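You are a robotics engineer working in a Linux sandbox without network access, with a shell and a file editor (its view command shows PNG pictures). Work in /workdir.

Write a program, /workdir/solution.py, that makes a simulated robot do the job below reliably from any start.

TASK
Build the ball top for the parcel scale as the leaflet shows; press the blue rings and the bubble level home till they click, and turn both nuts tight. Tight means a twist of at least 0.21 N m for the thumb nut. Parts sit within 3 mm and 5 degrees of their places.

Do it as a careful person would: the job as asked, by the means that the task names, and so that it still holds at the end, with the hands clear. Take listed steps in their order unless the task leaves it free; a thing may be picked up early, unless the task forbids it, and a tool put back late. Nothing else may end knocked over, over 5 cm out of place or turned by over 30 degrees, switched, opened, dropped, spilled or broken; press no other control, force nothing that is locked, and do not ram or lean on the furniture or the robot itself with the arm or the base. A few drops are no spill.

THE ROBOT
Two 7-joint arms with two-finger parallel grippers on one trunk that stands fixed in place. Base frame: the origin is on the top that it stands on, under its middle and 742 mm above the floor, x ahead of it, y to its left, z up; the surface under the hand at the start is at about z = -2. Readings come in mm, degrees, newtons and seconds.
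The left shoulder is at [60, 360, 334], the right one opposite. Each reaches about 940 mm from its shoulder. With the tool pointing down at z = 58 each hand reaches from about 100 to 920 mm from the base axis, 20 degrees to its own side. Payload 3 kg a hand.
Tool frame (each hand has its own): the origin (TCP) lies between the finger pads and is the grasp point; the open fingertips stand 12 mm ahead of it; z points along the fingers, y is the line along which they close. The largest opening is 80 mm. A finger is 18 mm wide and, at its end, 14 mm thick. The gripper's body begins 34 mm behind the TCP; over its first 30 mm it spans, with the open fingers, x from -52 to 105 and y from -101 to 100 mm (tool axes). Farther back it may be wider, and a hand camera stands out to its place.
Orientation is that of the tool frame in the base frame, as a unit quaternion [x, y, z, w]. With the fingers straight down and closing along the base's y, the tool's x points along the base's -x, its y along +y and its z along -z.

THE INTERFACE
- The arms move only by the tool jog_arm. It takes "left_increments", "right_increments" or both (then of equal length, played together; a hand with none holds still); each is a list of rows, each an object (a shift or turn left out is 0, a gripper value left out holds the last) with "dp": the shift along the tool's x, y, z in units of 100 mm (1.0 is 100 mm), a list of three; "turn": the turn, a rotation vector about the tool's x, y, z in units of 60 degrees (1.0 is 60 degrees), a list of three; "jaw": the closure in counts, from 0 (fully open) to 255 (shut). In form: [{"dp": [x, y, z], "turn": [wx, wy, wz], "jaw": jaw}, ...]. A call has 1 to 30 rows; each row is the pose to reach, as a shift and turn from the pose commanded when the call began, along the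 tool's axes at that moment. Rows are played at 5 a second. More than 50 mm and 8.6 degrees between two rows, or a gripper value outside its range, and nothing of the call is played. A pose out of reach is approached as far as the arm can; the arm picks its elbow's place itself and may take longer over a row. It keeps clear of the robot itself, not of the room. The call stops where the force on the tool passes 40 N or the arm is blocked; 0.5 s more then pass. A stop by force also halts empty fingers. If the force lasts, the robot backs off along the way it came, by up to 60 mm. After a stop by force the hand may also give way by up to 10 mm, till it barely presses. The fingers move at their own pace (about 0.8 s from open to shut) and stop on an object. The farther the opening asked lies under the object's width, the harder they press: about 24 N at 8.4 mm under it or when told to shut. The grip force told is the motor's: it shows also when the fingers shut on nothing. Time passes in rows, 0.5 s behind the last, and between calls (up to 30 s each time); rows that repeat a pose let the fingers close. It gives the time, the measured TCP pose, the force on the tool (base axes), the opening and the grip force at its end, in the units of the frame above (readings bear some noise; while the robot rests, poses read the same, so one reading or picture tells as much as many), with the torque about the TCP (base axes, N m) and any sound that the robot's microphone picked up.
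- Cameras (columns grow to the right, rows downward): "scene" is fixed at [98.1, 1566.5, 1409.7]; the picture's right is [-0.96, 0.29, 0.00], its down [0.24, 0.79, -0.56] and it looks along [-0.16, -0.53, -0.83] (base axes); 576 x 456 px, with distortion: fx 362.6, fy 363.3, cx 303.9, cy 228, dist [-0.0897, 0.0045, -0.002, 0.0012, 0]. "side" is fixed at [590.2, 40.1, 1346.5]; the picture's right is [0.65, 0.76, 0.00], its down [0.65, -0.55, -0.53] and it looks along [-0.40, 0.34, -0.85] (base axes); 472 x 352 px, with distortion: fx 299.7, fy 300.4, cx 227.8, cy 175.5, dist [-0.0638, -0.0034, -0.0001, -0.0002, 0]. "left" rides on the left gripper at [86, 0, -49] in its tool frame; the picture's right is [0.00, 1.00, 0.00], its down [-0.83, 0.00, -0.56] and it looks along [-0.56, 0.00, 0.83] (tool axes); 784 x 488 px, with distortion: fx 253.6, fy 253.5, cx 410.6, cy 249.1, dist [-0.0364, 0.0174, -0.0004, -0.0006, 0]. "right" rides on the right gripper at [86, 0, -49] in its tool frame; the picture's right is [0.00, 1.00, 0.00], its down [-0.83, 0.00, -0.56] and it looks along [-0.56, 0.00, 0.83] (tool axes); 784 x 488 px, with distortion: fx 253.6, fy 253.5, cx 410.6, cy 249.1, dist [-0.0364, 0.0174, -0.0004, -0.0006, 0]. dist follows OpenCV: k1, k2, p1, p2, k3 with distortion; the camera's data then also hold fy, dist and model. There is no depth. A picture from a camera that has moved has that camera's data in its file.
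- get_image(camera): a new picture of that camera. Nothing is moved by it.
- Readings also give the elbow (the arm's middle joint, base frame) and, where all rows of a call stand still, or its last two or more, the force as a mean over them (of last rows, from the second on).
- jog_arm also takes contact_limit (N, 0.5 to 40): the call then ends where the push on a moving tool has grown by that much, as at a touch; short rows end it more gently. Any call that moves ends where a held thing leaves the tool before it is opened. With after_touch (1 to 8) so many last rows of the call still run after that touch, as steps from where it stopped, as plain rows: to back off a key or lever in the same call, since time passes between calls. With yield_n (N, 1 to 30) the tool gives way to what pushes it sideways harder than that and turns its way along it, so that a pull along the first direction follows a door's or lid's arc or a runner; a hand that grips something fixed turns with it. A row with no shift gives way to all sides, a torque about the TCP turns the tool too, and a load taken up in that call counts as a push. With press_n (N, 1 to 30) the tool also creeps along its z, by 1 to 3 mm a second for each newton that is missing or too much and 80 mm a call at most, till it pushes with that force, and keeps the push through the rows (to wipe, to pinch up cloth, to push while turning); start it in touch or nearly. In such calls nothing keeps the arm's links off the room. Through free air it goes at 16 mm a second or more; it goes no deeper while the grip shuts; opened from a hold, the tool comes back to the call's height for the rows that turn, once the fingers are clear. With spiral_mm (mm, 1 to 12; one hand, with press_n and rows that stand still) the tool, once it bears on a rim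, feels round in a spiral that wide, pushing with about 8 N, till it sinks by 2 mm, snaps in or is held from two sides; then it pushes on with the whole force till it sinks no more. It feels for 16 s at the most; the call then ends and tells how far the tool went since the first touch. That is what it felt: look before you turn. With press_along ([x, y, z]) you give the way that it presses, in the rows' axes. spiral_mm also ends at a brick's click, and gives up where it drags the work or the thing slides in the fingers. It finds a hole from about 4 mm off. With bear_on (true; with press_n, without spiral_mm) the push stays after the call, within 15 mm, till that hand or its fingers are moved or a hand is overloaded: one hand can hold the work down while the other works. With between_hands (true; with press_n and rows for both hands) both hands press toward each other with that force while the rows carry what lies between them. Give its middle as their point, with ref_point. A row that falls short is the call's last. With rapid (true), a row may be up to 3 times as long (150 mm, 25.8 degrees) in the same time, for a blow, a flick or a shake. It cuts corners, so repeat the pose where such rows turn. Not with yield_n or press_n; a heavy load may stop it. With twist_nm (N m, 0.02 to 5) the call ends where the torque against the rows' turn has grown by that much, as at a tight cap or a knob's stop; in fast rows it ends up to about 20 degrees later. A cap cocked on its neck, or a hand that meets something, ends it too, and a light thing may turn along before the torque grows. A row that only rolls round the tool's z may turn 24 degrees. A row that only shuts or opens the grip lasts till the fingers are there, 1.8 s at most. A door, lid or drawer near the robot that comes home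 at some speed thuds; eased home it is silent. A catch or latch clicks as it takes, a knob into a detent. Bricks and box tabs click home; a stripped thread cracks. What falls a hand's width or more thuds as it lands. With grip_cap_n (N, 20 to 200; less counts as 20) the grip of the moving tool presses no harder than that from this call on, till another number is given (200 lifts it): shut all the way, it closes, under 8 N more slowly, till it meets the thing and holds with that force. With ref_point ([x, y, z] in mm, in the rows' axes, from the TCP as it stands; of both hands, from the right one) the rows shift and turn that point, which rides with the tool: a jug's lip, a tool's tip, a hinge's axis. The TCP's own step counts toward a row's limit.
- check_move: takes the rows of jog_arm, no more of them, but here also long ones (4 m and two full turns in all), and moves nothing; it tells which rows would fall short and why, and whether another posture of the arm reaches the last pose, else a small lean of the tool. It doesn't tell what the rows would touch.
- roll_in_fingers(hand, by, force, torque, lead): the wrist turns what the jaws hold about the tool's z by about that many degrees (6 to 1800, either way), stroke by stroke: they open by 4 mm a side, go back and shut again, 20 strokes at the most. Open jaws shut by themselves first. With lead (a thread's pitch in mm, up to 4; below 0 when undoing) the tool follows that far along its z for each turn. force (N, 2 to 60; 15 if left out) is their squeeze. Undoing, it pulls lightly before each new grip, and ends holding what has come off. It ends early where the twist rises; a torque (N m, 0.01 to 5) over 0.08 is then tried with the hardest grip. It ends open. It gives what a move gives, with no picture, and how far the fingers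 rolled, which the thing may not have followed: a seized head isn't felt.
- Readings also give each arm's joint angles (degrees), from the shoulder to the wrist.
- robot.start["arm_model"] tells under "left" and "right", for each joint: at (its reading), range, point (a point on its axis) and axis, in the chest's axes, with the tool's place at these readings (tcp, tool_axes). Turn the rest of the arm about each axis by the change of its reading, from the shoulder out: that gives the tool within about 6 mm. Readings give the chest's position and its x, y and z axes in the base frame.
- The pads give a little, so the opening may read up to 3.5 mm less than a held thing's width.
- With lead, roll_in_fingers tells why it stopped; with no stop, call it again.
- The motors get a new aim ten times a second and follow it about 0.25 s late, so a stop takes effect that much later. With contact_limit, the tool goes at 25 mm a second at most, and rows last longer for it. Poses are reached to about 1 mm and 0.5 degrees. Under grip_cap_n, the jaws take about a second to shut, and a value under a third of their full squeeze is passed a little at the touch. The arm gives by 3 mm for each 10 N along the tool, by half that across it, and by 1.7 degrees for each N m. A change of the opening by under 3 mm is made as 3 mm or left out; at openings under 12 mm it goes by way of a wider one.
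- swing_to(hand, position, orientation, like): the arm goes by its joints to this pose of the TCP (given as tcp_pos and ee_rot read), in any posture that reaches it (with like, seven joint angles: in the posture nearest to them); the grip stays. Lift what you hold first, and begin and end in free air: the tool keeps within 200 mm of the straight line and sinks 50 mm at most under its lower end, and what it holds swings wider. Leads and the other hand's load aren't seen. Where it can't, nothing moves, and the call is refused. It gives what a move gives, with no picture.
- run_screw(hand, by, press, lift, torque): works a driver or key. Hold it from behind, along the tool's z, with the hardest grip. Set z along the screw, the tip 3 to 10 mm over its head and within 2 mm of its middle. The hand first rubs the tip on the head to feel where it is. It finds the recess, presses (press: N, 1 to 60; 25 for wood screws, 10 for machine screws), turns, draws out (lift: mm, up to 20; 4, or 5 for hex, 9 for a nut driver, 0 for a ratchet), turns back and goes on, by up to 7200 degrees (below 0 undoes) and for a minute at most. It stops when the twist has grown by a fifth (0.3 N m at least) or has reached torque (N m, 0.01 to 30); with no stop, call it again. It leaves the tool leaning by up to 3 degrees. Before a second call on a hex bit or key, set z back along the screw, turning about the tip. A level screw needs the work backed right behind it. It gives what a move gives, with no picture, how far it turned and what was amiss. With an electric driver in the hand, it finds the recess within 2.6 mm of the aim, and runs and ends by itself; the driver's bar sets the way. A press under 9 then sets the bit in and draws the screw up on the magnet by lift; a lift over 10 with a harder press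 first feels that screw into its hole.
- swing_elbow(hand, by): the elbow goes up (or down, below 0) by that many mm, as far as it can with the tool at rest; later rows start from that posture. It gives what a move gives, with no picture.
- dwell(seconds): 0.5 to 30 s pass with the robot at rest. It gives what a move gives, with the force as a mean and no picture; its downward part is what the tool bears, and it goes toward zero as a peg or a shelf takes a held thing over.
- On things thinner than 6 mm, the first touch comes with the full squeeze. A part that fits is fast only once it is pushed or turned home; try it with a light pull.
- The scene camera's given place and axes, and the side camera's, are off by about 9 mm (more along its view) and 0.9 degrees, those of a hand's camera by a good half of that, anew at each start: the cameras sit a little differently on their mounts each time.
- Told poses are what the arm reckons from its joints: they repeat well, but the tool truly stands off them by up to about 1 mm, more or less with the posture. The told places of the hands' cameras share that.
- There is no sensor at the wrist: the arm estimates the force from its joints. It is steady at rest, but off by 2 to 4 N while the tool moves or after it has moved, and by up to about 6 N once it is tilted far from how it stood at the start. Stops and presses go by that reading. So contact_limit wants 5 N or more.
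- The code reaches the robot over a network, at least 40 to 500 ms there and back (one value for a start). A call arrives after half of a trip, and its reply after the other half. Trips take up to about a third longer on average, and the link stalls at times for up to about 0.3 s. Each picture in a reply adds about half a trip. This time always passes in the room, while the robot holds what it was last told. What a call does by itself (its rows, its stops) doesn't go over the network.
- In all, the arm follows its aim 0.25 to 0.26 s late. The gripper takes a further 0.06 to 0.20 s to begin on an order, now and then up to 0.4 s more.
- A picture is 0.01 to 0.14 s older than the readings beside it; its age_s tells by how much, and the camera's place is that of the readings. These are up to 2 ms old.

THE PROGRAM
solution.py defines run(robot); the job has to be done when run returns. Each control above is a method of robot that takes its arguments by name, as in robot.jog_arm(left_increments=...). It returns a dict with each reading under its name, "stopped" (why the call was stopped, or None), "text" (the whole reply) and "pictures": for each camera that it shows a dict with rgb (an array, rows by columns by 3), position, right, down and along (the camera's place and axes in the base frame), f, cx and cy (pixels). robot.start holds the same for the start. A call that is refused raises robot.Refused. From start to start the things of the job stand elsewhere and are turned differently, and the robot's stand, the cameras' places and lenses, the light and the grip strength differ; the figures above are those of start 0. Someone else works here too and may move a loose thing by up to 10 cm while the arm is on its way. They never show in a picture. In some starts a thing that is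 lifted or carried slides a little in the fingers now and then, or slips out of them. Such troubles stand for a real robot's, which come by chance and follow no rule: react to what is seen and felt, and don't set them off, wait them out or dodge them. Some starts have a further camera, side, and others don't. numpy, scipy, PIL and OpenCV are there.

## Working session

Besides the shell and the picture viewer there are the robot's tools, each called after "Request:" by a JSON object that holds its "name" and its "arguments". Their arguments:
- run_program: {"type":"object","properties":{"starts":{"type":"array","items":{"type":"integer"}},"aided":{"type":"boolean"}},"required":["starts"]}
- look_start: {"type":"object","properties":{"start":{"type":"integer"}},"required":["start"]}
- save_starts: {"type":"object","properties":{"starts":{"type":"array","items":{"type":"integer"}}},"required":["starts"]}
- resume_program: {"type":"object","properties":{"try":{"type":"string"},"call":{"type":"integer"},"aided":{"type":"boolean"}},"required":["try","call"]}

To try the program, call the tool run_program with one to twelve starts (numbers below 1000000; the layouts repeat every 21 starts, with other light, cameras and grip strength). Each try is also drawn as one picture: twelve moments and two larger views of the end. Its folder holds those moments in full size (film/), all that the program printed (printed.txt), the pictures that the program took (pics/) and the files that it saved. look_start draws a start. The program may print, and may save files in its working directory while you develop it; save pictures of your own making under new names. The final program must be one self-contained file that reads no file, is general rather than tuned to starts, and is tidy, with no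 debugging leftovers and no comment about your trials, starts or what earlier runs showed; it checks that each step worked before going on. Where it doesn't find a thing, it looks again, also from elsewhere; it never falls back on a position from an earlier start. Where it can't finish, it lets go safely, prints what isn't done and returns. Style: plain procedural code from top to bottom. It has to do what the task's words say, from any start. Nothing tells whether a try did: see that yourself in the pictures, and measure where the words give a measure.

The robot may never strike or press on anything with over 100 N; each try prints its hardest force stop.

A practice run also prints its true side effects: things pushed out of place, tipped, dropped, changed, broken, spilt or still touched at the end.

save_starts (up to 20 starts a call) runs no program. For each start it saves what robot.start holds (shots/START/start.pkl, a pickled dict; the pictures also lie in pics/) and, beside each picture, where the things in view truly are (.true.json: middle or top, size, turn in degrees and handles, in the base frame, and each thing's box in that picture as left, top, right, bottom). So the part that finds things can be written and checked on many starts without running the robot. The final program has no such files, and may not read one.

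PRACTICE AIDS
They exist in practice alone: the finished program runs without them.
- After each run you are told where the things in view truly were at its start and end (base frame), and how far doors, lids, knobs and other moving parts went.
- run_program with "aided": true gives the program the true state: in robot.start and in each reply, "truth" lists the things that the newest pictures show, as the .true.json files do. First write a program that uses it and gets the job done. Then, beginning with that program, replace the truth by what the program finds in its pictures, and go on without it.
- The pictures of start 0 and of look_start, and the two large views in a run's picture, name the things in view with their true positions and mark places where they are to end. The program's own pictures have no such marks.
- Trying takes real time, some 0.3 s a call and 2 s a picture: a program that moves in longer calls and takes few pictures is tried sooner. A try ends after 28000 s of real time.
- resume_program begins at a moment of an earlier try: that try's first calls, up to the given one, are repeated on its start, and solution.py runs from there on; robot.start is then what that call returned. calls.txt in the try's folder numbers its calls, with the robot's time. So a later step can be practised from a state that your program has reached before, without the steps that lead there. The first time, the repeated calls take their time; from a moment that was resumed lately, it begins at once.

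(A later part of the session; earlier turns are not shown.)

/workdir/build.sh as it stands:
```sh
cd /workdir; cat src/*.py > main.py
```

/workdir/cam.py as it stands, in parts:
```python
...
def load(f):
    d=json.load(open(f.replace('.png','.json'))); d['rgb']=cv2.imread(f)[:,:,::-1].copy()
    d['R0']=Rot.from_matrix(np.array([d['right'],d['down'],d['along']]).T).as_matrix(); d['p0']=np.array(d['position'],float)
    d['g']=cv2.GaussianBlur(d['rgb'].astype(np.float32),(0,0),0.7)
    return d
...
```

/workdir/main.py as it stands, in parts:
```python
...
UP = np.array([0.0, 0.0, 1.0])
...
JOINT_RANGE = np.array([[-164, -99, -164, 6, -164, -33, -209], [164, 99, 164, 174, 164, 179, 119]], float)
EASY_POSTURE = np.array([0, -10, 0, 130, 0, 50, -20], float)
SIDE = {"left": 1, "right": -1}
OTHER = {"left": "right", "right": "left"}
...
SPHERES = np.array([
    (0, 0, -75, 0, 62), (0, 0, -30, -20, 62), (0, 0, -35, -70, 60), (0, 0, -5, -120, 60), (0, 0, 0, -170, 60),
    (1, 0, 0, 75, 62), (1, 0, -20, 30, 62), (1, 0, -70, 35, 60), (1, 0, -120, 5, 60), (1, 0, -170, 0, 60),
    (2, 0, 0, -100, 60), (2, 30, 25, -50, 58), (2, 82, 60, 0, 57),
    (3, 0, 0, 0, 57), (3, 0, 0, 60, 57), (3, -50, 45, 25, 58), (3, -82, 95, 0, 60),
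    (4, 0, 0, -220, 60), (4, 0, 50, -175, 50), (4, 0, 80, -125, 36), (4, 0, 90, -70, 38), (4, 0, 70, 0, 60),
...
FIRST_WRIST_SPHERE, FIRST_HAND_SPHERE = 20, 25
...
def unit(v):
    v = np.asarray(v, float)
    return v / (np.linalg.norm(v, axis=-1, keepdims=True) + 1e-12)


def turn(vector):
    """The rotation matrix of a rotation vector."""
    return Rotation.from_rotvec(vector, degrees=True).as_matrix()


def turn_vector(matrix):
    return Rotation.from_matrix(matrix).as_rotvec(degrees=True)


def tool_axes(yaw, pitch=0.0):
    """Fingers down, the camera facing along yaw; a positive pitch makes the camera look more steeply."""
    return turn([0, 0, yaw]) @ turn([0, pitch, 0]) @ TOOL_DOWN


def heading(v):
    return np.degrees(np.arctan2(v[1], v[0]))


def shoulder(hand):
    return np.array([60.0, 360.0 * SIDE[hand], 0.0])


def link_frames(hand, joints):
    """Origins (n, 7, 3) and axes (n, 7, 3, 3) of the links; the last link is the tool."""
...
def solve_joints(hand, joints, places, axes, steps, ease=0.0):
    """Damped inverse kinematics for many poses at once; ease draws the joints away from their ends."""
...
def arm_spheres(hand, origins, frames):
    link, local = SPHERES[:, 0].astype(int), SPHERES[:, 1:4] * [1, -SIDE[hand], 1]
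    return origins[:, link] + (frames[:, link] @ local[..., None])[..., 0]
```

View /workdir/v/a.png

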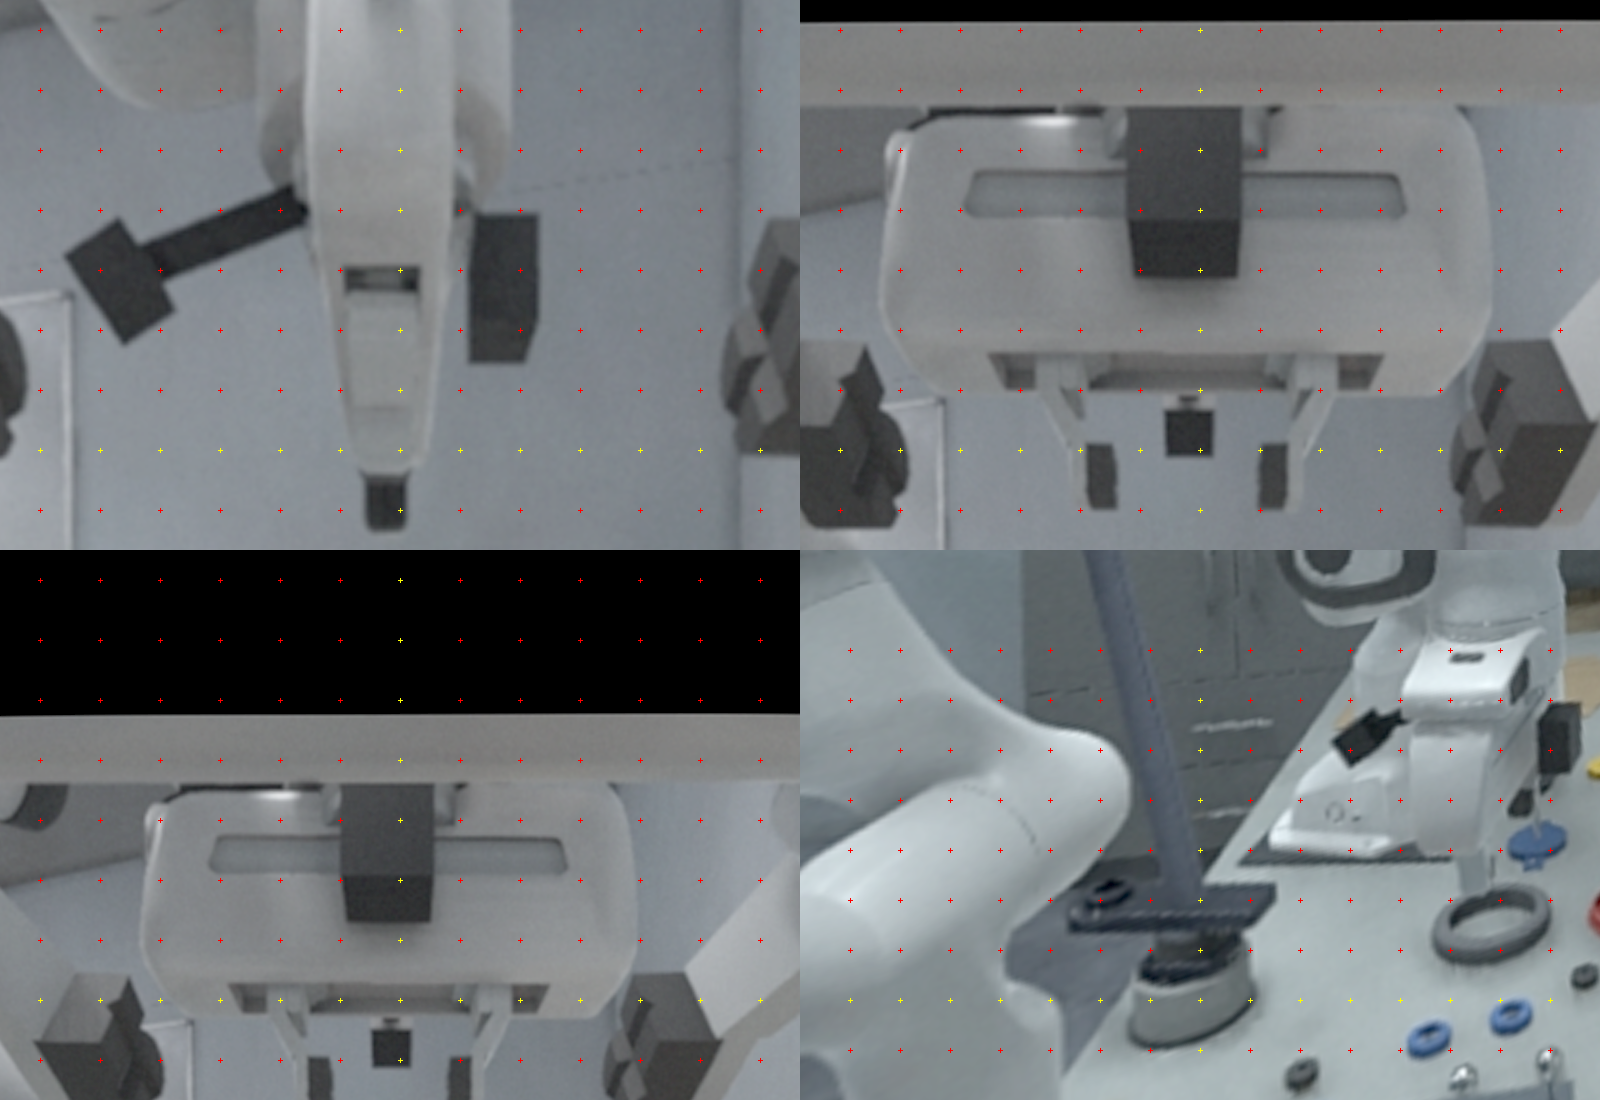

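```bash
cd /workdir; cat >> src/00_head.py <<'E'
# Spheres that wrap the arms' bases and the mast between them.
FIXED_SPHERES = np.array(
    [(x, y, z, r) for y in (360, -360) for x, z, r in ((60, 35, 74), (60, 95, 68), (-20, 40, 85))]
    + [(0, 0, 20, 64), (55, 0, 90, 32), (0, 0, 90, 38), (-80, 0, 90, 45), (-130, 0, 890, 90)]
    + [(-15 - 0.24 * rise, 0, 100 + rise, 36) for rise in range(50, 800, 50)], float)
CAMERA_IN_TOOL, CAMERA_SLANT = np.array([86.0, 0.0, -49.0]), 34.0
FINGERTIP = 12.0

# Height maps of the bench.
CELL, MAP_CORNER, MAP_SHAPE = 3.0, np.array([-450.0, -900.0]), (600, 780)
MARGINS = (3, 7, 14, 28)
LEAFLET_HEIGHT = 270.0

# The platter, in its own frame; heights count from the bench.
PLATTER_HALF, PLATTER_TOP, STUD_TOP = np.array([120.0, 85.0]), 30.0, 67.0
CUP_HOLES = [(-80, 20), (80, 20), (0, -8), (-80, -52), (80, -52)]
LEVEL_HOLE = (0, -63)
STUDS = [(-90, 70), (90, 70)]
CUP_HOLE_RADIUS, LEVEL_HOLE_RADIUS = 15.35, 10.5
E
cat > src/20_planning.py <<'E'


# ---------------------------------------------------------------- clearance and planning

def cells(points):
    index = np.rint((np.asarray(points)[..., :2] - MAP_CORNER) / CELL).astype(int)
    return np.clip(index[..., 0], 0, MAP_SHAPE[0] - 1), np.clip(index[..., 1], 0, MAP_SHAPE[1] - 1)


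def map_points():
    return MAP_CORNER + CELL * np.stack(np.indices(MAP_SHAPE), -1)


def grow(heights, radius):
    reach = np.arange(-int(radius / CELL + 0.5), int(radius / CELL + 0.5) + 1) * CELL
    return cv2.dilate(heights, (np.hypot(*np.meshgrid(reach, reach)) <= radius + CELL / 2).astype(np.uint8))


def set_obstacles(w, heights):
    """Keeps a height map, grown by each of the margins for the hand and by a link's radius for the arm."""
    heights = heights.astype(np.float32)
    w.hand_maps = [grow(np.where(heights > 0, heights + 0.7 * m, 0).astype(np.float32), m) for m in MARGINS]
    w.arm_map = np.maximum(grow(heights, 40) + 62, grow(heights, 66) + 35)


def hand_outline(opening):
    """Points on the underside and the flanks of the hand, in the tool frame."""
    finger = [(0, 12), (7, 12), (14, 12), (14, 0), (15, -10), (21, -22), (28, -34)]
    camera = [(42, -72), (56, -64), (70, -52), (79, -46), (88, -41), (97, -55), (107, -70)]
    points = [(x, s * (opening / 2 + y), z) for s in (1, -1) for x in (-9, 0, 9) for y, z in finger]
    points += [(x, y, -34) for x in (-16, -5, 5, 16) for y in np.linspace(-90, 90, 17)]
    points += [(x, y, -52) for x in (-21, 21) for y in np.linspace(-90, 90, 13)]
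    points += [(x, y, -52) for x in (-20, -7, 7, 20) for y in (-102, 102)]
    points += [(x, y, -90) for x in (-31, 31) for y in (-100, 0, 100)]
    points += [(x, y, z) for y in (-19, -6, 6, 19) for x, z in camera]
    points += [(x, y, -35) for x in (-29, -41, -53) for y in (-11, 0, 11)]
    return np.array(points, float)


def hand_room(w, places, axes, outline):
    """For each tool pose, how many of the margins the outline keeps from all things; 0 is a collision."""
    points = places[:, None] + outline @ axes.transpose(0, 2, 1)
    index, height = cells(points), points[..., 2] - w.bench
    return sum((height > grown[index]).all(1).astype(int) for grown in w.hand_maps)


def sphere_gap(centres, radii, others, other_radii):
    square = (centres ** 2).sum(-1)[..., None] + (others ** 2).sum(-1)[..., None, :]
    distance = np.sqrt(np.maximum(square - 2 * centres @ np.swapaxes(others, -1, -2), 0))
    return (distance - radii[:, None] - other_radii).min((-1, -2))


def arm_gap(w, hand, joints):
    """For each posture, the least gap from the arm to the robot's other parts and to the room."""
    centres, radii = arm_spheres(hand, *link_frames(hand, joints)), SPHERES[:, 4]
    other = arm_spheres(OTHER[hand], *link_frames(OTHER[hand], joints_of(w, OTHER[hand])))[0]
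    wrist, palm = FIRST_WRIST_SPHERE, FIRST_HAND_SPHERE
    links = centres[:, 10:palm + 1]
    return np.min([sphere_gap(centres[:, wrist:], radii[wrist:], centres[:, :10], radii[:10]),
                   sphere_gap(centres[:, palm:], radii[palm:], centres[:, 10:19], radii[10:19]),
                   sphere_gap(centres[:, 10:], radii[10:], FIXED_SPHERES[:, :3], FIXED_SPHERES[:, 3]),
                   sphere_gap(centres[:, 10:], radii[10:], other, radii + 10),
                   (links[..., 2] - w.bench - w.arm_map[cells(links)]).min(1)], 0)


def joints_of(w, hand):
    return np.array(w.reading[hand + "_joint angles"], float)


def pose_of(w, hand):
    return np.array(w.reading[hand + "_tcp_pos"], float), Rotation.from_quat(w.reading[hand + "_ee_rot"]).as_matrix()


def find_postures(w, hand, places, axes, retreat, seeds=14):
    """Clear postures for tool poses, from which the tool can also go straight back by retreat.

    Gives the index of each one's pose, its joints at the pose and after the retreat, and how awkward it is.
    """
    index = np.repeat(np.arange(len(places)), seeds)
    places, axes, retreat = places[index], axes[index], np.broadcast_to(retreat, (len(places), 3))[index]
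    start = EASY_POSTURE + w.random.uniform(-1, 1, (len(index), 7)) * [0, 40, 90, 30, 160, 40, 0]
    start[::seeds] = EASY_POSTURE
    start[:, 0] = -SIDE[hand] * heading((places - shoulder(hand)).T) - start[:, 2]
    roll = start[:, 0] + start[:, 2] - start[:, 4] + SIDE[hand] * heading(-axes[:, :, 0].T)
    start[:, 6] = (roll + 225) % 360 - 225
    start[1::seeds] = joints_of(w, hand)
    low, good = solve_joints(hand, start, places, axes, 45, ease=0.3)
    index, low, places, axes, retreat = (a[good] for a in (index, low, places, axes, retreat))
    if not len(index):
        return index, low, low, np.zeros(0)
    high, gap, good = low, arm_gap(w, hand, low), np.ones(len(index), bool)
    for share in (0.25, 0.5, 0.75, 1.0) if retreat.any() else ():
        high, reached = solve_joints(hand, high, places + share * retreat, axes, 4)
        gap, good = np.minimum(gap, arm_gap(w, hand, high)), good & reached
    spare = np.minimum(np.minimum(low, high) - JOINT_RANGE[0], JOINT_RANGE[1] - np.maximum(low, high))
    bend = np.minimum(low, high)[:, 3]
    good &= (gap > 2) & (spare.min(1) > 2) & (bend > 36) & (np.abs(high - low).max(1) < 50)
    cost = (np.clip(1 - spare / [20, 20, 20, 8, 20, 12, 25], 0, 1).sum(1) + np.clip(1 - gap / 30, 0, 1)
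            + np.clip((55 - bend) / 20, 0, 1) + np.abs(high - low).max(1) / 100
            + np.abs(high[:, [2, 4]]).sum(1) / 250 + np.abs(high - joints_of(w, hand)).max(1) / 300)
    return index[good], low[good], high[good], cost[good]


def way_cost(w, hand, stops, outline):
    """The cost of swinging through these postures one after the other; infinite if something is in the way."""
    sweeps = np.abs(np.diff(stops, axis=0)).max(1)
    legs = [np.linspace(a, b, int(sweep) + 3) for a, b, sweep in zip(stops, stops[1:], sweeps)]
    joints = np.vstack(legs)
    origins, frames = link_frames(hand, joints)
    room = hand_room(w, origins[:, 6], frames[:, 6], outline)
    from_ends = np.abs(joints[:, None] - joints[[0, -1]]).max(2)
    if (room < np.where(from_ends < 8, np.minimum(room[[0, -1]], 2), 3).min(1)).any():
        return np.inf
    gap = arm_gap(w, hand, joints)
    if gap.min() < min(10, gap[0] - 1, gap[-1] - 1):
        return np.inf
    for track in np.split(origins[:, 6], np.cumsum([len(leg) for leg in legs])[:-1]):
        astray = np.linalg.norm(track - np.linspace(track[0], track[-1], len(track)), axis=1).max()
        if astray > 180 or track[:, 2].min() < track[[0, -1], 2].min() - 40:
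            return np.inf
    return sweeps.sum() / 100 + 0.5 * len(stops) + origins[:, 6, 2].max() / 100 + 2 * np.mean(room < 4)


def find_way(w, hand, goal, outline):
    """Postures to swing through to reach the goal: straight, over raised poses or by a detour."""
    ends = np.array([joints_of(w, hand), goal])
    if np.isfinite(way_cost(w, hand, ends, outline)):
        return ends[1:]
    between = np.array([ends[0], ends.mean(0), ends[1]])
    origins, frames = link_frames(hand, between)
    ways, raised = [], [between]
    for rise in (35, 80, 160, 260):
        lifted = solve_joints(hand, raised[-1], origins[:, 6] + rise * UP, frames[:, 6], 12)[0]
        raised.append(lifted)
        ways += [lifted[pick] for pick in ([0], [1], [2], [0, 2], [0, 1, 2])]
    for spread in (0, 15, 30, 50, 70):
        for _ in range(60 if spread else 0):
            lifted = raised[w.random.integers(1, len(raised))].copy()
            lifted[1] += w.random.uniform(0, 1) * (EASY_POSTURE - lifted[1]) * [0, 1, 1, 1, 1, 1, 0]
            lifted[1] = np.clip(lifted[1] + w.random.normal(0, spread / 2, 7), JOINT_RANGE[0] + 5, JOINT_RANGE[1] - 5)
            ways.append(lifted[[w.random.random() < 0.5, True, w.random.random() < 0.5]])
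        costs = [way_cost(w, hand, np.vstack([ends[:1], way, ends[1:]]), outline) for way in ways]
        if np.isfinite(min(costs)):
            return np.vstack([ways[int(np.argmin(costs))], ends[1:]])
        ways = []
    return None
E
cat > src/30_motion.py <<'E'


# ---------------------------------------------------------------- motion

def jaw_counts(opening):
    return int(np.clip(round(255 * (1 - opening / 80)), 0, 255))


def play(w, hand, rows, **options):
    """Plays rows, keeps track of the commanded pose and tells whether they all ran."""
    place, axes = w.aim[hand]
    w.reading = w.robot.jog_arm(**{hand + "_increments": rows}, **options)
    whole = not w.reading["stopped"] and "out of reach" not in w.reading["text"]
    shift = axes @ np.array(rows[-1].get("dp", (0, 0, 0))) * 100
    if whole and "press_n" not in options:
        w.aim[hand] = place + shift, axes @ turn(np.array(rows[-1].get("turn", (0, 0, 0))) * 60)
    elif "on the row's line" in w.reading["text"] and "twist_nm" not in options:
        w.aim[hand] = place + unit(shift) * (unit(shift) @ (pose_of(w, hand)[0] - place)), axes
    else:
        w.aim[hand] = pose_of(w, hand)
    return whole


def move(w, hand, place, axes=None, speed=150.0, opening=None, **options):
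    """Goes straight to a pose, at a speed in mm a second."""
    while True:
        start, start_axes = w.aim[hand]
        shift = start_axes.T @ (place - start)
        twist = np.zeros(3) if axes is None else turn_vector(start_axes.T @ axes)
        count = int(max(np.linalg.norm(shift) * 5 / speed, np.linalg.norm(twist) / 8)) + 1
        rows = [{"dp": (shift * k / count / 100).tolist(), "turn": (twist * k / count / 60).tolist()}
                for k in range(1, min(count, 30) + 1)]
        if opening is not None:
            rows[0]["jaw"] = jaw_counts(opening)
        whole = play(w, hand, rows, **options)
        if count <= 30 or not whole:
            return whole


def shift_by(w, hand, shift, **options):
    return move(w, hand, w.aim[hand][0] + shift, **options)


def set_opening(w, hand, opening):
    play(w, hand, [{"jaw": jaw_counts(opening)}])
    return w.reading[hand + "_opening"]


def swing(w, hand, goal):
    """Swings the arm, with whatever it holds, to a posture; tells whether it got there."""
    for _ in range(3):
        outline = np.vstack([hand_outline(w.reading[hand + "_opening"]), w.load[hand]])
        way = find_way(w, hand, goal, outline)
        if way is None:
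            return False
        for joints in way:
            origins, frames = link_frames(hand, joints)
            try:
                w.reading = w.robot.swing_to(hand=hand, position=origins[0, 6].tolist(), like=joints.tolist(),
                                             orientation=Rotation.from_matrix(frames[0, 6]).as_quat().tolist())
            except w.robot.Refused:
                return False
            if w.reading["stopped"]:
                w.aim[hand] = pose_of(w, hand)
                return False
            w.aim[hand] = origins[0, 6], frames[0, 6]
            if np.abs(joints_of(w, hand) - joints).max() > 12:
                break
        else:
            return True
    return False


def park(w, hand):
    """Takes a hand up and out to its own side."""
    posture = np.array([-65.0, -25.0, 0.0, 135.0, 0.0, 70.0, -20.0])
    return np.abs(joints_of(w, hand) - posture).max() < 12 or swing(w, hand, posture)


def look_at(w, hand, spot, height, yaw, slant=12.0):
    """Takes a picture of a spot on the bench from that height, facing about along yaw; None if out of reach."""
    options = [(yaw + a, s) for a in (0, 20, -20, 45, -45, 80, -80, 125, -125, 180) for s in (slant, 0, 24, 36, 48)]
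    axes = np.array([tool_axes(y, CAMERA_SLANT - 8 - s) for y, s in options])
    sight = np.array([turn([0, 0, y]) @ [np.tan(np.radians(s)), 0, -1] for y, s in options])
    places = np.array([spot[0], spot[1], w.bench]) - height * sight - axes @ CAMERA_IN_TOOL
    usable = np.flatnonzero(hand_room(w, places, axes, hand_outline(80)) >= 3)
    if not len(usable):
        return None
    index, joints, _, cost = find_postures(w, hand, places[usable], axes[usable], 0.0, seeds=6)
    cost += (np.abs(np.array(options) - [yaw, slant]) @ [1 / 60, 1 / 20])[usable[index]]
    for k in np.argsort(cost)[:4]:
        if swing(w, hand, joints[k]):
            return take_picture(w, hand)
    return None
E
cat > src/40_camera.py <<'E'


# ---------------------------------------------------------------- cameras

def take_picture(w, hand):
    picture = w.robot.get_image(camera=hand)["pictures"][hand]
    return make_view(w, hand, picture, pose_of(w, hand), w.reading[hand + "_opening"])


def make_view(w, hand, picture, tool, opening):
    """A picture with its camera's data and a mask of the pixels that the hand itself doesn't cover."""
    told_axes = Rotation.from_matrix(np.array([picture["right"], picture["down"], picture["along"]]).T).as_matrix()
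    view = SimpleNamespace(hand=hand, tool=tool, mount=w.mount[hand], told_axes=told_axes,
                           told_place=np.array(picture["position"], float),
                           focal=np.array([picture["f"], picture.get("fy", picture["f"])]),
                           middle=np.array([picture["cx"], picture["cy"]]),
                           distortion=np.array(picture.get("dist", np.zeros(5)), float))
    rgb = np.asarray(picture["rgb"])[..., :3].astype(np.float32)
    view.clear = np.zeros(rgb.shape[:2], np.float32)
    view.clear[4:-4, 4:-4] = 1
    slack = 1.0 if w.mount[hand].any() else 6.0
    blocks = [[(16 + slack, y, z) for y in (-110, 110) for z in (-33 + slack, -50)]]
    for side in (1, -1):
        for section in ([(1, 14, 12), (1, 15, -11)], [(6, 15, -9), (10, 29, -34)]):
            blocks.append([(x, side * (opening / 2 + y), z + slack) for x in (-10, 10)
                           for inner, outer, z in section for y in (inner - slack, outer + slack)])
    for block in blocks:
        corners = project(view, tool[0] + np.array(block) @ tool[1].T)
        cv2.fillConvexPoly(view.clear, cv2.convexHull(np.rint(corners).astype(np.int32)), 0)
    seen = rgb[::4, ::4][view.clear[::4, ::4] > 0] + 1
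    bright = seen[seen.sum(1) >= np.median(seen.sum(1))]
    cast = np.median(bright / bright.mean(1, keepdims=True), 0)
    view.rgb = cv2.GaussianBlur(rgb * (135 / np.median(bright) / cast).astype(np.float32), (0, 0), 0.7)
    return view


def camera_pose(view, mount=None):
    """The camera's true place and axes: the told ones, corrected by a shift and a turn on the mount."""
    mount = view.mount if mount is None else mount
    return view.told_place + view.told_axes @ mount[:3], view.told_axes @ turn(mount[3:])


def project(view, points, mount=None):
    place, axes = camera_pose(view, mount)
    local = (points - place) @ axes
    depth = np.maximum(local[..., 2], 0.3 * np.hypot(local[..., 0], local[..., 1]) + 1e-6)
    x, y = local[..., 0] / depth, local[..., 1] / depth
    k1, k2, p1, p2, k3 = view.distortion
    r = x * x + y * y
    radial = 1 + r * (k1 + r * (k2 + r * k3))
    bent = [x * radial + 2 * p1 * x * y + p2 * (r + 2 * x * x), y * radial + p1 * (r + 2 * y * y) + 2 * p2 * x * y]
    return np.stack(bent, -1) * view.focal + view.middle


def sight_lines(view, pixels):
    matrix = np.array([[view.focal[0], 0, view.middle[0]], [0, view.focal[1], view.middle[1]], [0, 0, 1]])
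    flat = cv2.undistortPoints(np.array(pixels, float).reshape(-1, 1, 2), matrix, view.distortion)[:, 0]
    return np.c_[flat, np.ones(len(flat))] @ camera_pose(view)[1].T


def sample(image, pixels, interpolation=cv2.INTER_LINEAR):
    """The image's values at a two-dimensional array of pixels; 0 outside."""
    return cv2.remap(image, pixels.astype(np.float32), None, interpolation)
E
cat > src/90_run.py <<'E'


def new_world(robot):
    w = SimpleNamespace(robot=robot, reading=robot.start, bench=-4.0, random=np.random.default_rng(0),
                        mount={hand: np.zeros(6) for hand in SIDE}, load={hand: np.zeros((0, 3)) for hand in SIDE})
    w.aim = {hand: pose_of(w, hand) for hand in SIDE}
    return w
E
sh build.sh; cat > log.py <<'E'
"""dev: logging proxy round the robot; saves views with readings"""
import numpy as np, pickle, time
np.set_printoptions(precision=1,suppress=True,linewidth=200)
class Log:
    def __init__(s,robot):
        s._r=robot; s.Refused=robot.Refused; s.start=robot.start
        if 'left_tcp_pos' not in s.start: s.start=robot.dwell(seconds=.5)
        s.last=s.start; s.f=open('log.txt','w'); s.n=0; s.t0=time.time(); s.meta=[]
    def note(s,*a): print(*a,file=s.f,flush=True)
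    def __getattr__(s,name):
        def call(**kw):
            s.n+=1
            h=kw.get('hand') or kw.get('camera') or ('left' if 'left_increments' in kw else 'right')
            try: r=getattr(s._r,name)(**kw)
            except s.Refused as e: s.note(s.n,name,h,'REFUSED',e,np.array(kw.get('position',0)),np.array(kw.get('like',0))); raise
            if name=='get_image':
                p=r['pictures'][h]
                s.meta.append(dict(n=s.n,hand=h,pic={k:v for k,v in p.items() if k!='rgb'},reading={k:v for k,v in s.last.items() if k.startswith(('left_','right_'))},truth=r.get('truth')))
                pickle.dump(s.meta,open('meta.pkl','wb')); s.note(s.n,'pic',len(s.meta)-1,h)
            elif h+'_tcp_pos' in r:
                s.last=r
                extra=[l.replace('the commanded pose','cp').replace('the force on the tool','F')[:110] for l in r['text'].split('\n') if not l.startswith(('left_','right_','chest','time','head','left joints','right joints','stops so far'))]
                s.note(s.n,f"{r['time']:.0f}s/{time.time()-s.t0:.0f}",name[:5],h[0],*[f'{k[:5]}={v}' for k,v in kw.items() if isinstance(v,(int,float))],np.array(r[h+'_tcp_pos']),'F',np.array(r[h+'_wrist_force']).round().astype(int),'Mz',r[h+'_moment'][2],'op',r[h+'_opening'],'q',np.round(r[h+'_joint angles']).astype(int),
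                       ('dq %.0f'%np.abs(np.array(kw['like'])-r[h+'_joint angles']).max()) if 'like' in kw else '',*extra)
            return r
        return call
E
cat > solution.py <<'E'
import sys; sys.path.insert(0,'/workdir')
from main import *
from log import Log
def run(robot):
    robot=Log(robot); w=new_world(robot)
    P=[t for t in robot.start['truth'] if 'platter' in t['name']][0]
    set_obstacles(w,np.full(MAP_SHAPE,LEAFLET_HEIGHT))
    for h in SIDE: move(w,h,np.r_[w.aim[h][0][:2],350])
    robot.note(park(w,'right'))
    for spot,yaw in (((400,420),0),((380,150),-15)): look_at(w,'left',spot,390,yaw)
    c=np.array(P['centre'][:2]); yaw=(P['yaw']+58)%90-58; R=turn([0,0,yaw])[:2,:2]
    for off in ((-150,-250),(60,-330),(90,-170),(90,0),(90,170),(60,330),(-150,250),(-170,0)):
        look_at(w,'left',c+R@off,370,yaw)
    H=np.where(np.linalg.norm(map_points()-c,axis=-1)<200,70,np.minimum(70+(np.linalg.norm(map_points()-c,axis=-1)-200)*1.2,270))
    set_obstacles(w,H)
    for a,s in ((0,0),(-70,26),(70,26),(0,40)): look_at(w,'left',c,200,yaw+a,s)
E
```

```text
(no output)
```

Request:
{"name": "run_program", "arguments": {"starts": [5,8], "aided": true}}

```text
start 5: the program ran to its end; ended at 39 s after 33 calls; force stops 0; side effects: none; picture: runs/012_start5/film.png
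truly, at the start (base frame, mm): ball top platter middle [271.0, 380.0, 31.0], turned 91.0 degrees; ball cup middle [212.0, 581.0, 13.0], turned -165.0 degrees; steel ball middle [470.0, 367.0, 15.0], turned 142.0 degrees; ball cup middle [415.0, 548.0, 13.0], turned -174.0 degrees; steel ball middle [266.0, 60.0, 10.0], turned -27.0 degrees; ball cup middle [140.0, 522.0, 13.0], turned 124.0 degrees; steel ball middle [553.0, 61.0, 10.0], turned -39.0 degrees; ball cup middle [308.0, 555.0, 13.0], turned 55.0 degrees; steel ball middle [360.0, 34.0, 10.0], turned -173.0 degrees; ball cup middle [571.0, 609.0, 13.0], turned -126.0 degrees; steel ball middle [440.0, -25.0, 10.0], turned 149.0 degrees; stop bar middle [473.0, 534.0, 10.0], turned -93.0 degrees; retaining ring middle [102.0, 65.0, 3.0], turned 65.0 degrees; retaining ring middle [46.0, 194.0, 3.0], turned -95.0 degrees; retaining ring middle [171.0, 139.0, 3.0], turned -19.0 degrees; retaining ring middle [642.0, 44.0, 3.0], turned 35.0 degrees
truly, at the end (base frame, mm): ball top platter middle [271.0, 380.0, 31.0], turned 91.0 degrees; ball cup middle [212.0, 581.0, 13.0], turned -165.0 degrees; steel ball middle [470.0, 367.0, 15.0], turned 142.0 degrees; ball cup middle [415.0, 548.0, 13.0], turned -174.0 degrees; steel ball middle [266.0, 60.0, 10.0], turned -27.0 degrees; ball cup middle [140.0, 522.0, 13.0], turned 124.0 degrees; steel ball middle [553.0, 61.0, 10.0], turned -39.0 degrees; ball cup middle [308.0, 555.0, 13.0], turned 55.0 degrees; steel ball middle [360.0, 34.0, 10.0], turned -173.0 degrees; steel ball middle [440.0, -25.0, 10.0], turned 149.0 degrees; stop bar middle [473.0, 534.0, 10.0], turned -93.0 degrees; retaining ring middle [102.0, 65.0, 3.0], turned 65.0 degrees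; retaining ring middle [46.0, 194.0, 3.0], turned -95.0 degrees; retaining ring middle [171.0, 139.0, 3.0], turned -19.0 degrees; retaining ring middle [642.0, 44.0, 3.0], turned 35.0 degrees; retaining ring middle [385.0, 119.0, 3.0], turned 79.0 degrees

start 8: the program ran to its end; ended at 49 s after 35 calls; force stops 0; side effects: none; picture: runs/012_start8/film.png
truly, at the start (base frame, mm): ball top platter middle [229.0, 52.0, 25.0], turned 168.0 degrees; ball cup middle [229.0, 397.0, 7.0], turned -3.0 degrees; steel ball middle [475.0, -133.0, 4.0], turned -101.0 degrees; ball cup middle [174.0, 249.0, 7.0], turned -24.0 degrees; steel ball middle [393.0, 205.0, 4.0], turned 44.0 degrees; ball cup middle [277.0, 235.0, 7.0], turned -102.0 degrees; steel ball middle [422.0, -17.0, 10.0], turned 86.0 degrees; ball cup middle [186.0, 326.0, 7.0], turned -130.0 degrees; steel ball middle [582.0, -197.0, 4.0], turned -168.0 degrees; ball cup middle [314.0, 341.0, 7.0], turned -18.0 degrees; steel ball middle [232.0, -128.0, 4.0], turned -126.0 degrees; stop bar middle [471.0, 246.0, 4.0], turned -103.0 degrees; retaining ring middle [343.0, -230.0, -3.0], turned -180.0 degrees; retaining ring middle [178.0, -216.0, -3.0], turned -121.0 degrees; retaining ring middle [13.0, -164.0, -3.0], turned 28.0 degrees; retaining ring middle [108.0, -88.0, -3.0], turned 173.0 degrees
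truly, at the end (base frame, mm): ball top platter middle [229.0, 52.0, 25.0], turned 168.0 degrees; ball cup middle [229.0, 397.0, 7.0], turned -3.0 degrees; steel ball middle [475.0, -133.0, 4.0], turned -101.0 degrees; ball cup middle [174.0, 249.0, 7.0], turned -24.0 degrees; steel ball middle [393.0, 205.0, 4.0], turned 44.0 degrees; ball cup middle [277.0, 235.0, 7.0], turned -102.0 degrees; steel ball middle [422.0, -17.0, 10.0], turned 86.0 degrees; ball cup middle [186.0, 326.0, 7.0], turned -130.0 degrees; steel ball middle [582.0, -197.0, 4.0], turned -168.0 degrees; ball cup middle [314.0, 341.0, 7.0], turned -18.0 degrees; steel ball middle [232.0, -128.0, 4.0], turned -126.0 degrees; stop bar middle [471.0, 246.0, 4.0], turned -103.0 degrees; retaining ring middle [343.0, -230.0, -3.0], turned -180.0 degrees; retaining ring middle [178.0, -216.0, -3.0], turned -121.0 degrees; retaining ring middle [13.0, -164.0, -3.0], turned 28.0 degrees; retaining ring middle [108.0, -88.0, -3.0], turned 173.0 degrees
```

```bash
cd /workdir; for d in $(ls -d runs/* | tail -2); do echo $d; grep -v pic $d/log.txt | cut -c1-200; done
```

```text
runs/012_start5
1 2s/1 jog_a l [390.4 546.1 350.2] F [ 0 -1 -1] Mz -0.03 op 80.0 q [-29 -31   0 146   0  64 -29] 
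2 2s/1 jog_a r [539.3  85.6 350.4] F [-1  0 -1] Mz 0.26 op 80.0 q [37 18  7 91 -2 70 44] 
3 5s/3 swing r [ 591.6 -460.9  429.2] F [1 0 0] Mz 0.08 op 80.0 q [ -4  -4  -6 109  -2  75  13] dq 10
4 9s/5 swing r [ 236.8 -739.   394.2] F [-1  0 -2] Mz 0.12 op 80.0 q [-65 -25   0 135   0  70 -20] dq 0
True
5 10s/5 swing l [388.8 419.7 317.6] F [1 0 1] Mz 0.1 op 80.0 q [ -9 -28   0 147  -2  75  -8] dq 0
7 12s/7 swing l [368.7 152.6 317.6] F [2 0 0] Mz 0.0 op 80.0 q [ 31 -22   0 142   4  74  15] dq 1
9 14s/9 swing l [118.9 129.6 297.8] F [2 0 0] Mz -0.04 op 80.0 q [ 62 -53   6 166  15  77  41] dq 2
11 16s/11 swing l [330.1  50.9 297.6] F [0 0 0] Mz -0.03 op 80.0 q [ 47 -16  -2 140  10  66  41] dq 1
13 18s/13 swing l [356.6 211.5 297.6] F [ 1 -1  0] Mz -0.09 op 80.0 q [ 27 -29  -4 151   4  71  23] dq 0
15 20s/15 swing l [353.5 381.9 297.8] F [ 0 -1  0] Mz -0.06 op 80.0 q [ -4 -36   0 155  -1  74  -3] dq 0
17 22s/16 swing l [350.6 551.9 297.8] F [0 0 0] Mz -0.17 op 80.0 q [-28 -26  -2 148  -8  70 -25] dq 1
19 23s/18 swing l [317.9 711.1 297.6] F [ 1 -1  0] Mz -0.02 op 80.0 q [-48 -12  -2 136 -12  66 -43] dq 0
21 25s/20 swing l [108.8 626.3 297.4] F [ 0 -1  0] Mz -0.12 op 80.0 q [-72 -49   0 165 -14  69 -65] dq 2
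23 28s/22 swing l [-211.6  371.1  352.9] F [0 0 0] Mz 0.05 op 80.0 q [-132  -47  -38  146  -18   96 -153] dq 4
25 31s/25 swing l [ 68.9 658.3 412.3] F [0 0 0] Mz -0.08 op 80.0 q [-70 -34 -14 136  -7  98 -77] dq 2
26 34s/26 swing l [326.7 381.2 113.7] F [0 0 0] Mz -0.01 op 80.0 q [ -6  -6   2 162  -2  50  -2] dq 2
28 35s/28 swing l [322.4 356.8 114.6] F [ 0 -1  0] Mz -0.03 op 80.0 q [  4  -8   1 164 -11  49 -10] dq 0
30 37s/29 swing l [305.6 423.6 114.1] F [ 0  0 -1] Mz 0.01 op 80.0 q [-19 -10  -2 167  18  47  16] dq 2
32 38s/31 swing l [327.2 380.8 114. ] F [ 1 -1  1] Mz -0.1 op 80.0 q [-10  -6   7 162  -1  50  -2] dq 6
runs/012_start8
1 1s/1 jog_a l [637.  159.3 350.3] F [-1  0  0] Mz 0.12 op 80.1 q [ 14  10   5 103  -1  67  20] 
2 2s/1 jog_a r [ 474.5 -291.4  350.1] F [ 0 -1  0] Mz -0.12 op 80.1 q [  4 -23   4 140   2  63   8] 
3 4s/2 swing r [ 236.7 -739.3  394.8] F [ 2  0 -1] Mz -0.02 op 80.1 q [-65 -25   0 135   0  70 -20] dq 0
True
4 7s/3 swing l [388.3 420.6 317.3] F [ 0 -2  1] Mz 0.0 op 80.1 q [ -9 -29   0 147  -2  75  -8] dq 1
6 9s/5 swing l [368.6 152.6 317.8] F [-1  2  0] Mz 0.08 op 80.1 q [ 31 -22   1 142   5  74  15] dq 1
8 13s/11 swing l [368.5 153.2 397.8] F [-1 -1  0] Mz -0.07 op 80.1 q [ 30 -25   1 132   4  86  16] dq 0
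9 swing_to left REFUSED it found no way there; nothing moved [-53.  188.9 883.7] [ 72.1 -63.4   5.8 102.8  33.8  79.5  21.6]
10 15s/12 swing l [  89.1 -106.2  313.5] F [0 0 3] Mz -0.04 op 80.1 q [ 84 -12   3 134  -1  59 -50] dq 3
12 18s/15 swing l [ 123.2 -136.2  333.1] F [0 0 0] Mz -0.1 op 80.1 q [ 80 -12   3 135  -5  48  30] dq 3
14 19s/17 swing l [ 275.2 -131.4  297.3] F [-2 -2  2] Mz 0.0 op 80.1 q [ 68   5  -6 116  12  68  45] dq 5
16 21s/18 swing l [310.4  35.  297.9] F [-1 -2  1] Mz -0.02 op 80.1 q [ 52 -15  -3 139   8  68  33] dq 3
18 22s/19 swing l [345.1 201.4 297.8] F [-1 -3  2] Mz -0.12 op 80.1 q [ 30 -29  -3 151   3  72  15] dq 1
20 24s/21 swing l [349.1 363.4 297.7] F [ 0 -4  1] Mz -0.09 op 80.1 q [  0 -37   0 156  -2  74 -10] dq 0
22 27s/24 swing l [ 80.8 621.9 364.1] F [ 0 -2  0] Mz -0.2 op 80.1 q [-72 -43 -11 149  -7  90 -89] dq 2
23 30s/25 swing l [-171.9  392.5  352.6] F [-2  0  1] Mz -0.09 op 80.1 q [-148  -47  -19  152  -10   95 -170] dq 0
25 34s/29 swing l [257.6 513.1 360.2] F [-2 -1  0] Mz -0.06 op 80.1 q [-30 -49 -11 154   1  87 -50] dq 1
26 38s/31 swing l [ 56.   88.8 297.3] F [-1  0  0] Mz -0.03 op 80.1 q [ 82 -49   0 165  14  69  65] dq 3
28 41s/33 swing l [283.8  40.7 114.6] F [-2 -2  2] Mz 0.01 op 80.1 q [ 52   8  -2 143  20  52  22] dq 3
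30 43s/35 swing l [228.9  56.5 143.5] F [ 0 -2  0] Mz -0.03 op 80.1 q [ 57 -11   4 164   0  29 -21] dq 4
32 46s/38 swing l [220.3  45.2 146.8] F [-2  0  1] Mz 0.0 op 80.1 q [ 41 -12  24 164  11  27  93] dq 2
34 48s/40 swing l [224.4  53.1 143.5] F [-2  0  0] Mz -0.06 op 80.1 q [ 60 -11   1 165   4  28  46] dq 2
```

```bash
cd /workdir && ls && wc src/*.py
```

```text
__pycache__
build.sh
cam.py
dev.py
log.py
main.py
mont.py
pics
runs
shots
solution.py
src
start0
t1.py
tr.py
v
   52   526  2822 src/00_head.py
   75   401  3171 src/10_geometry.py
  146  1078  7998 src/20_planning.py
   94   515  4154 src/30_motion.py
   63   411  3372 src/40_camera.py
    7    32   310 src/90_run.py
  437  2963 21827 total
```

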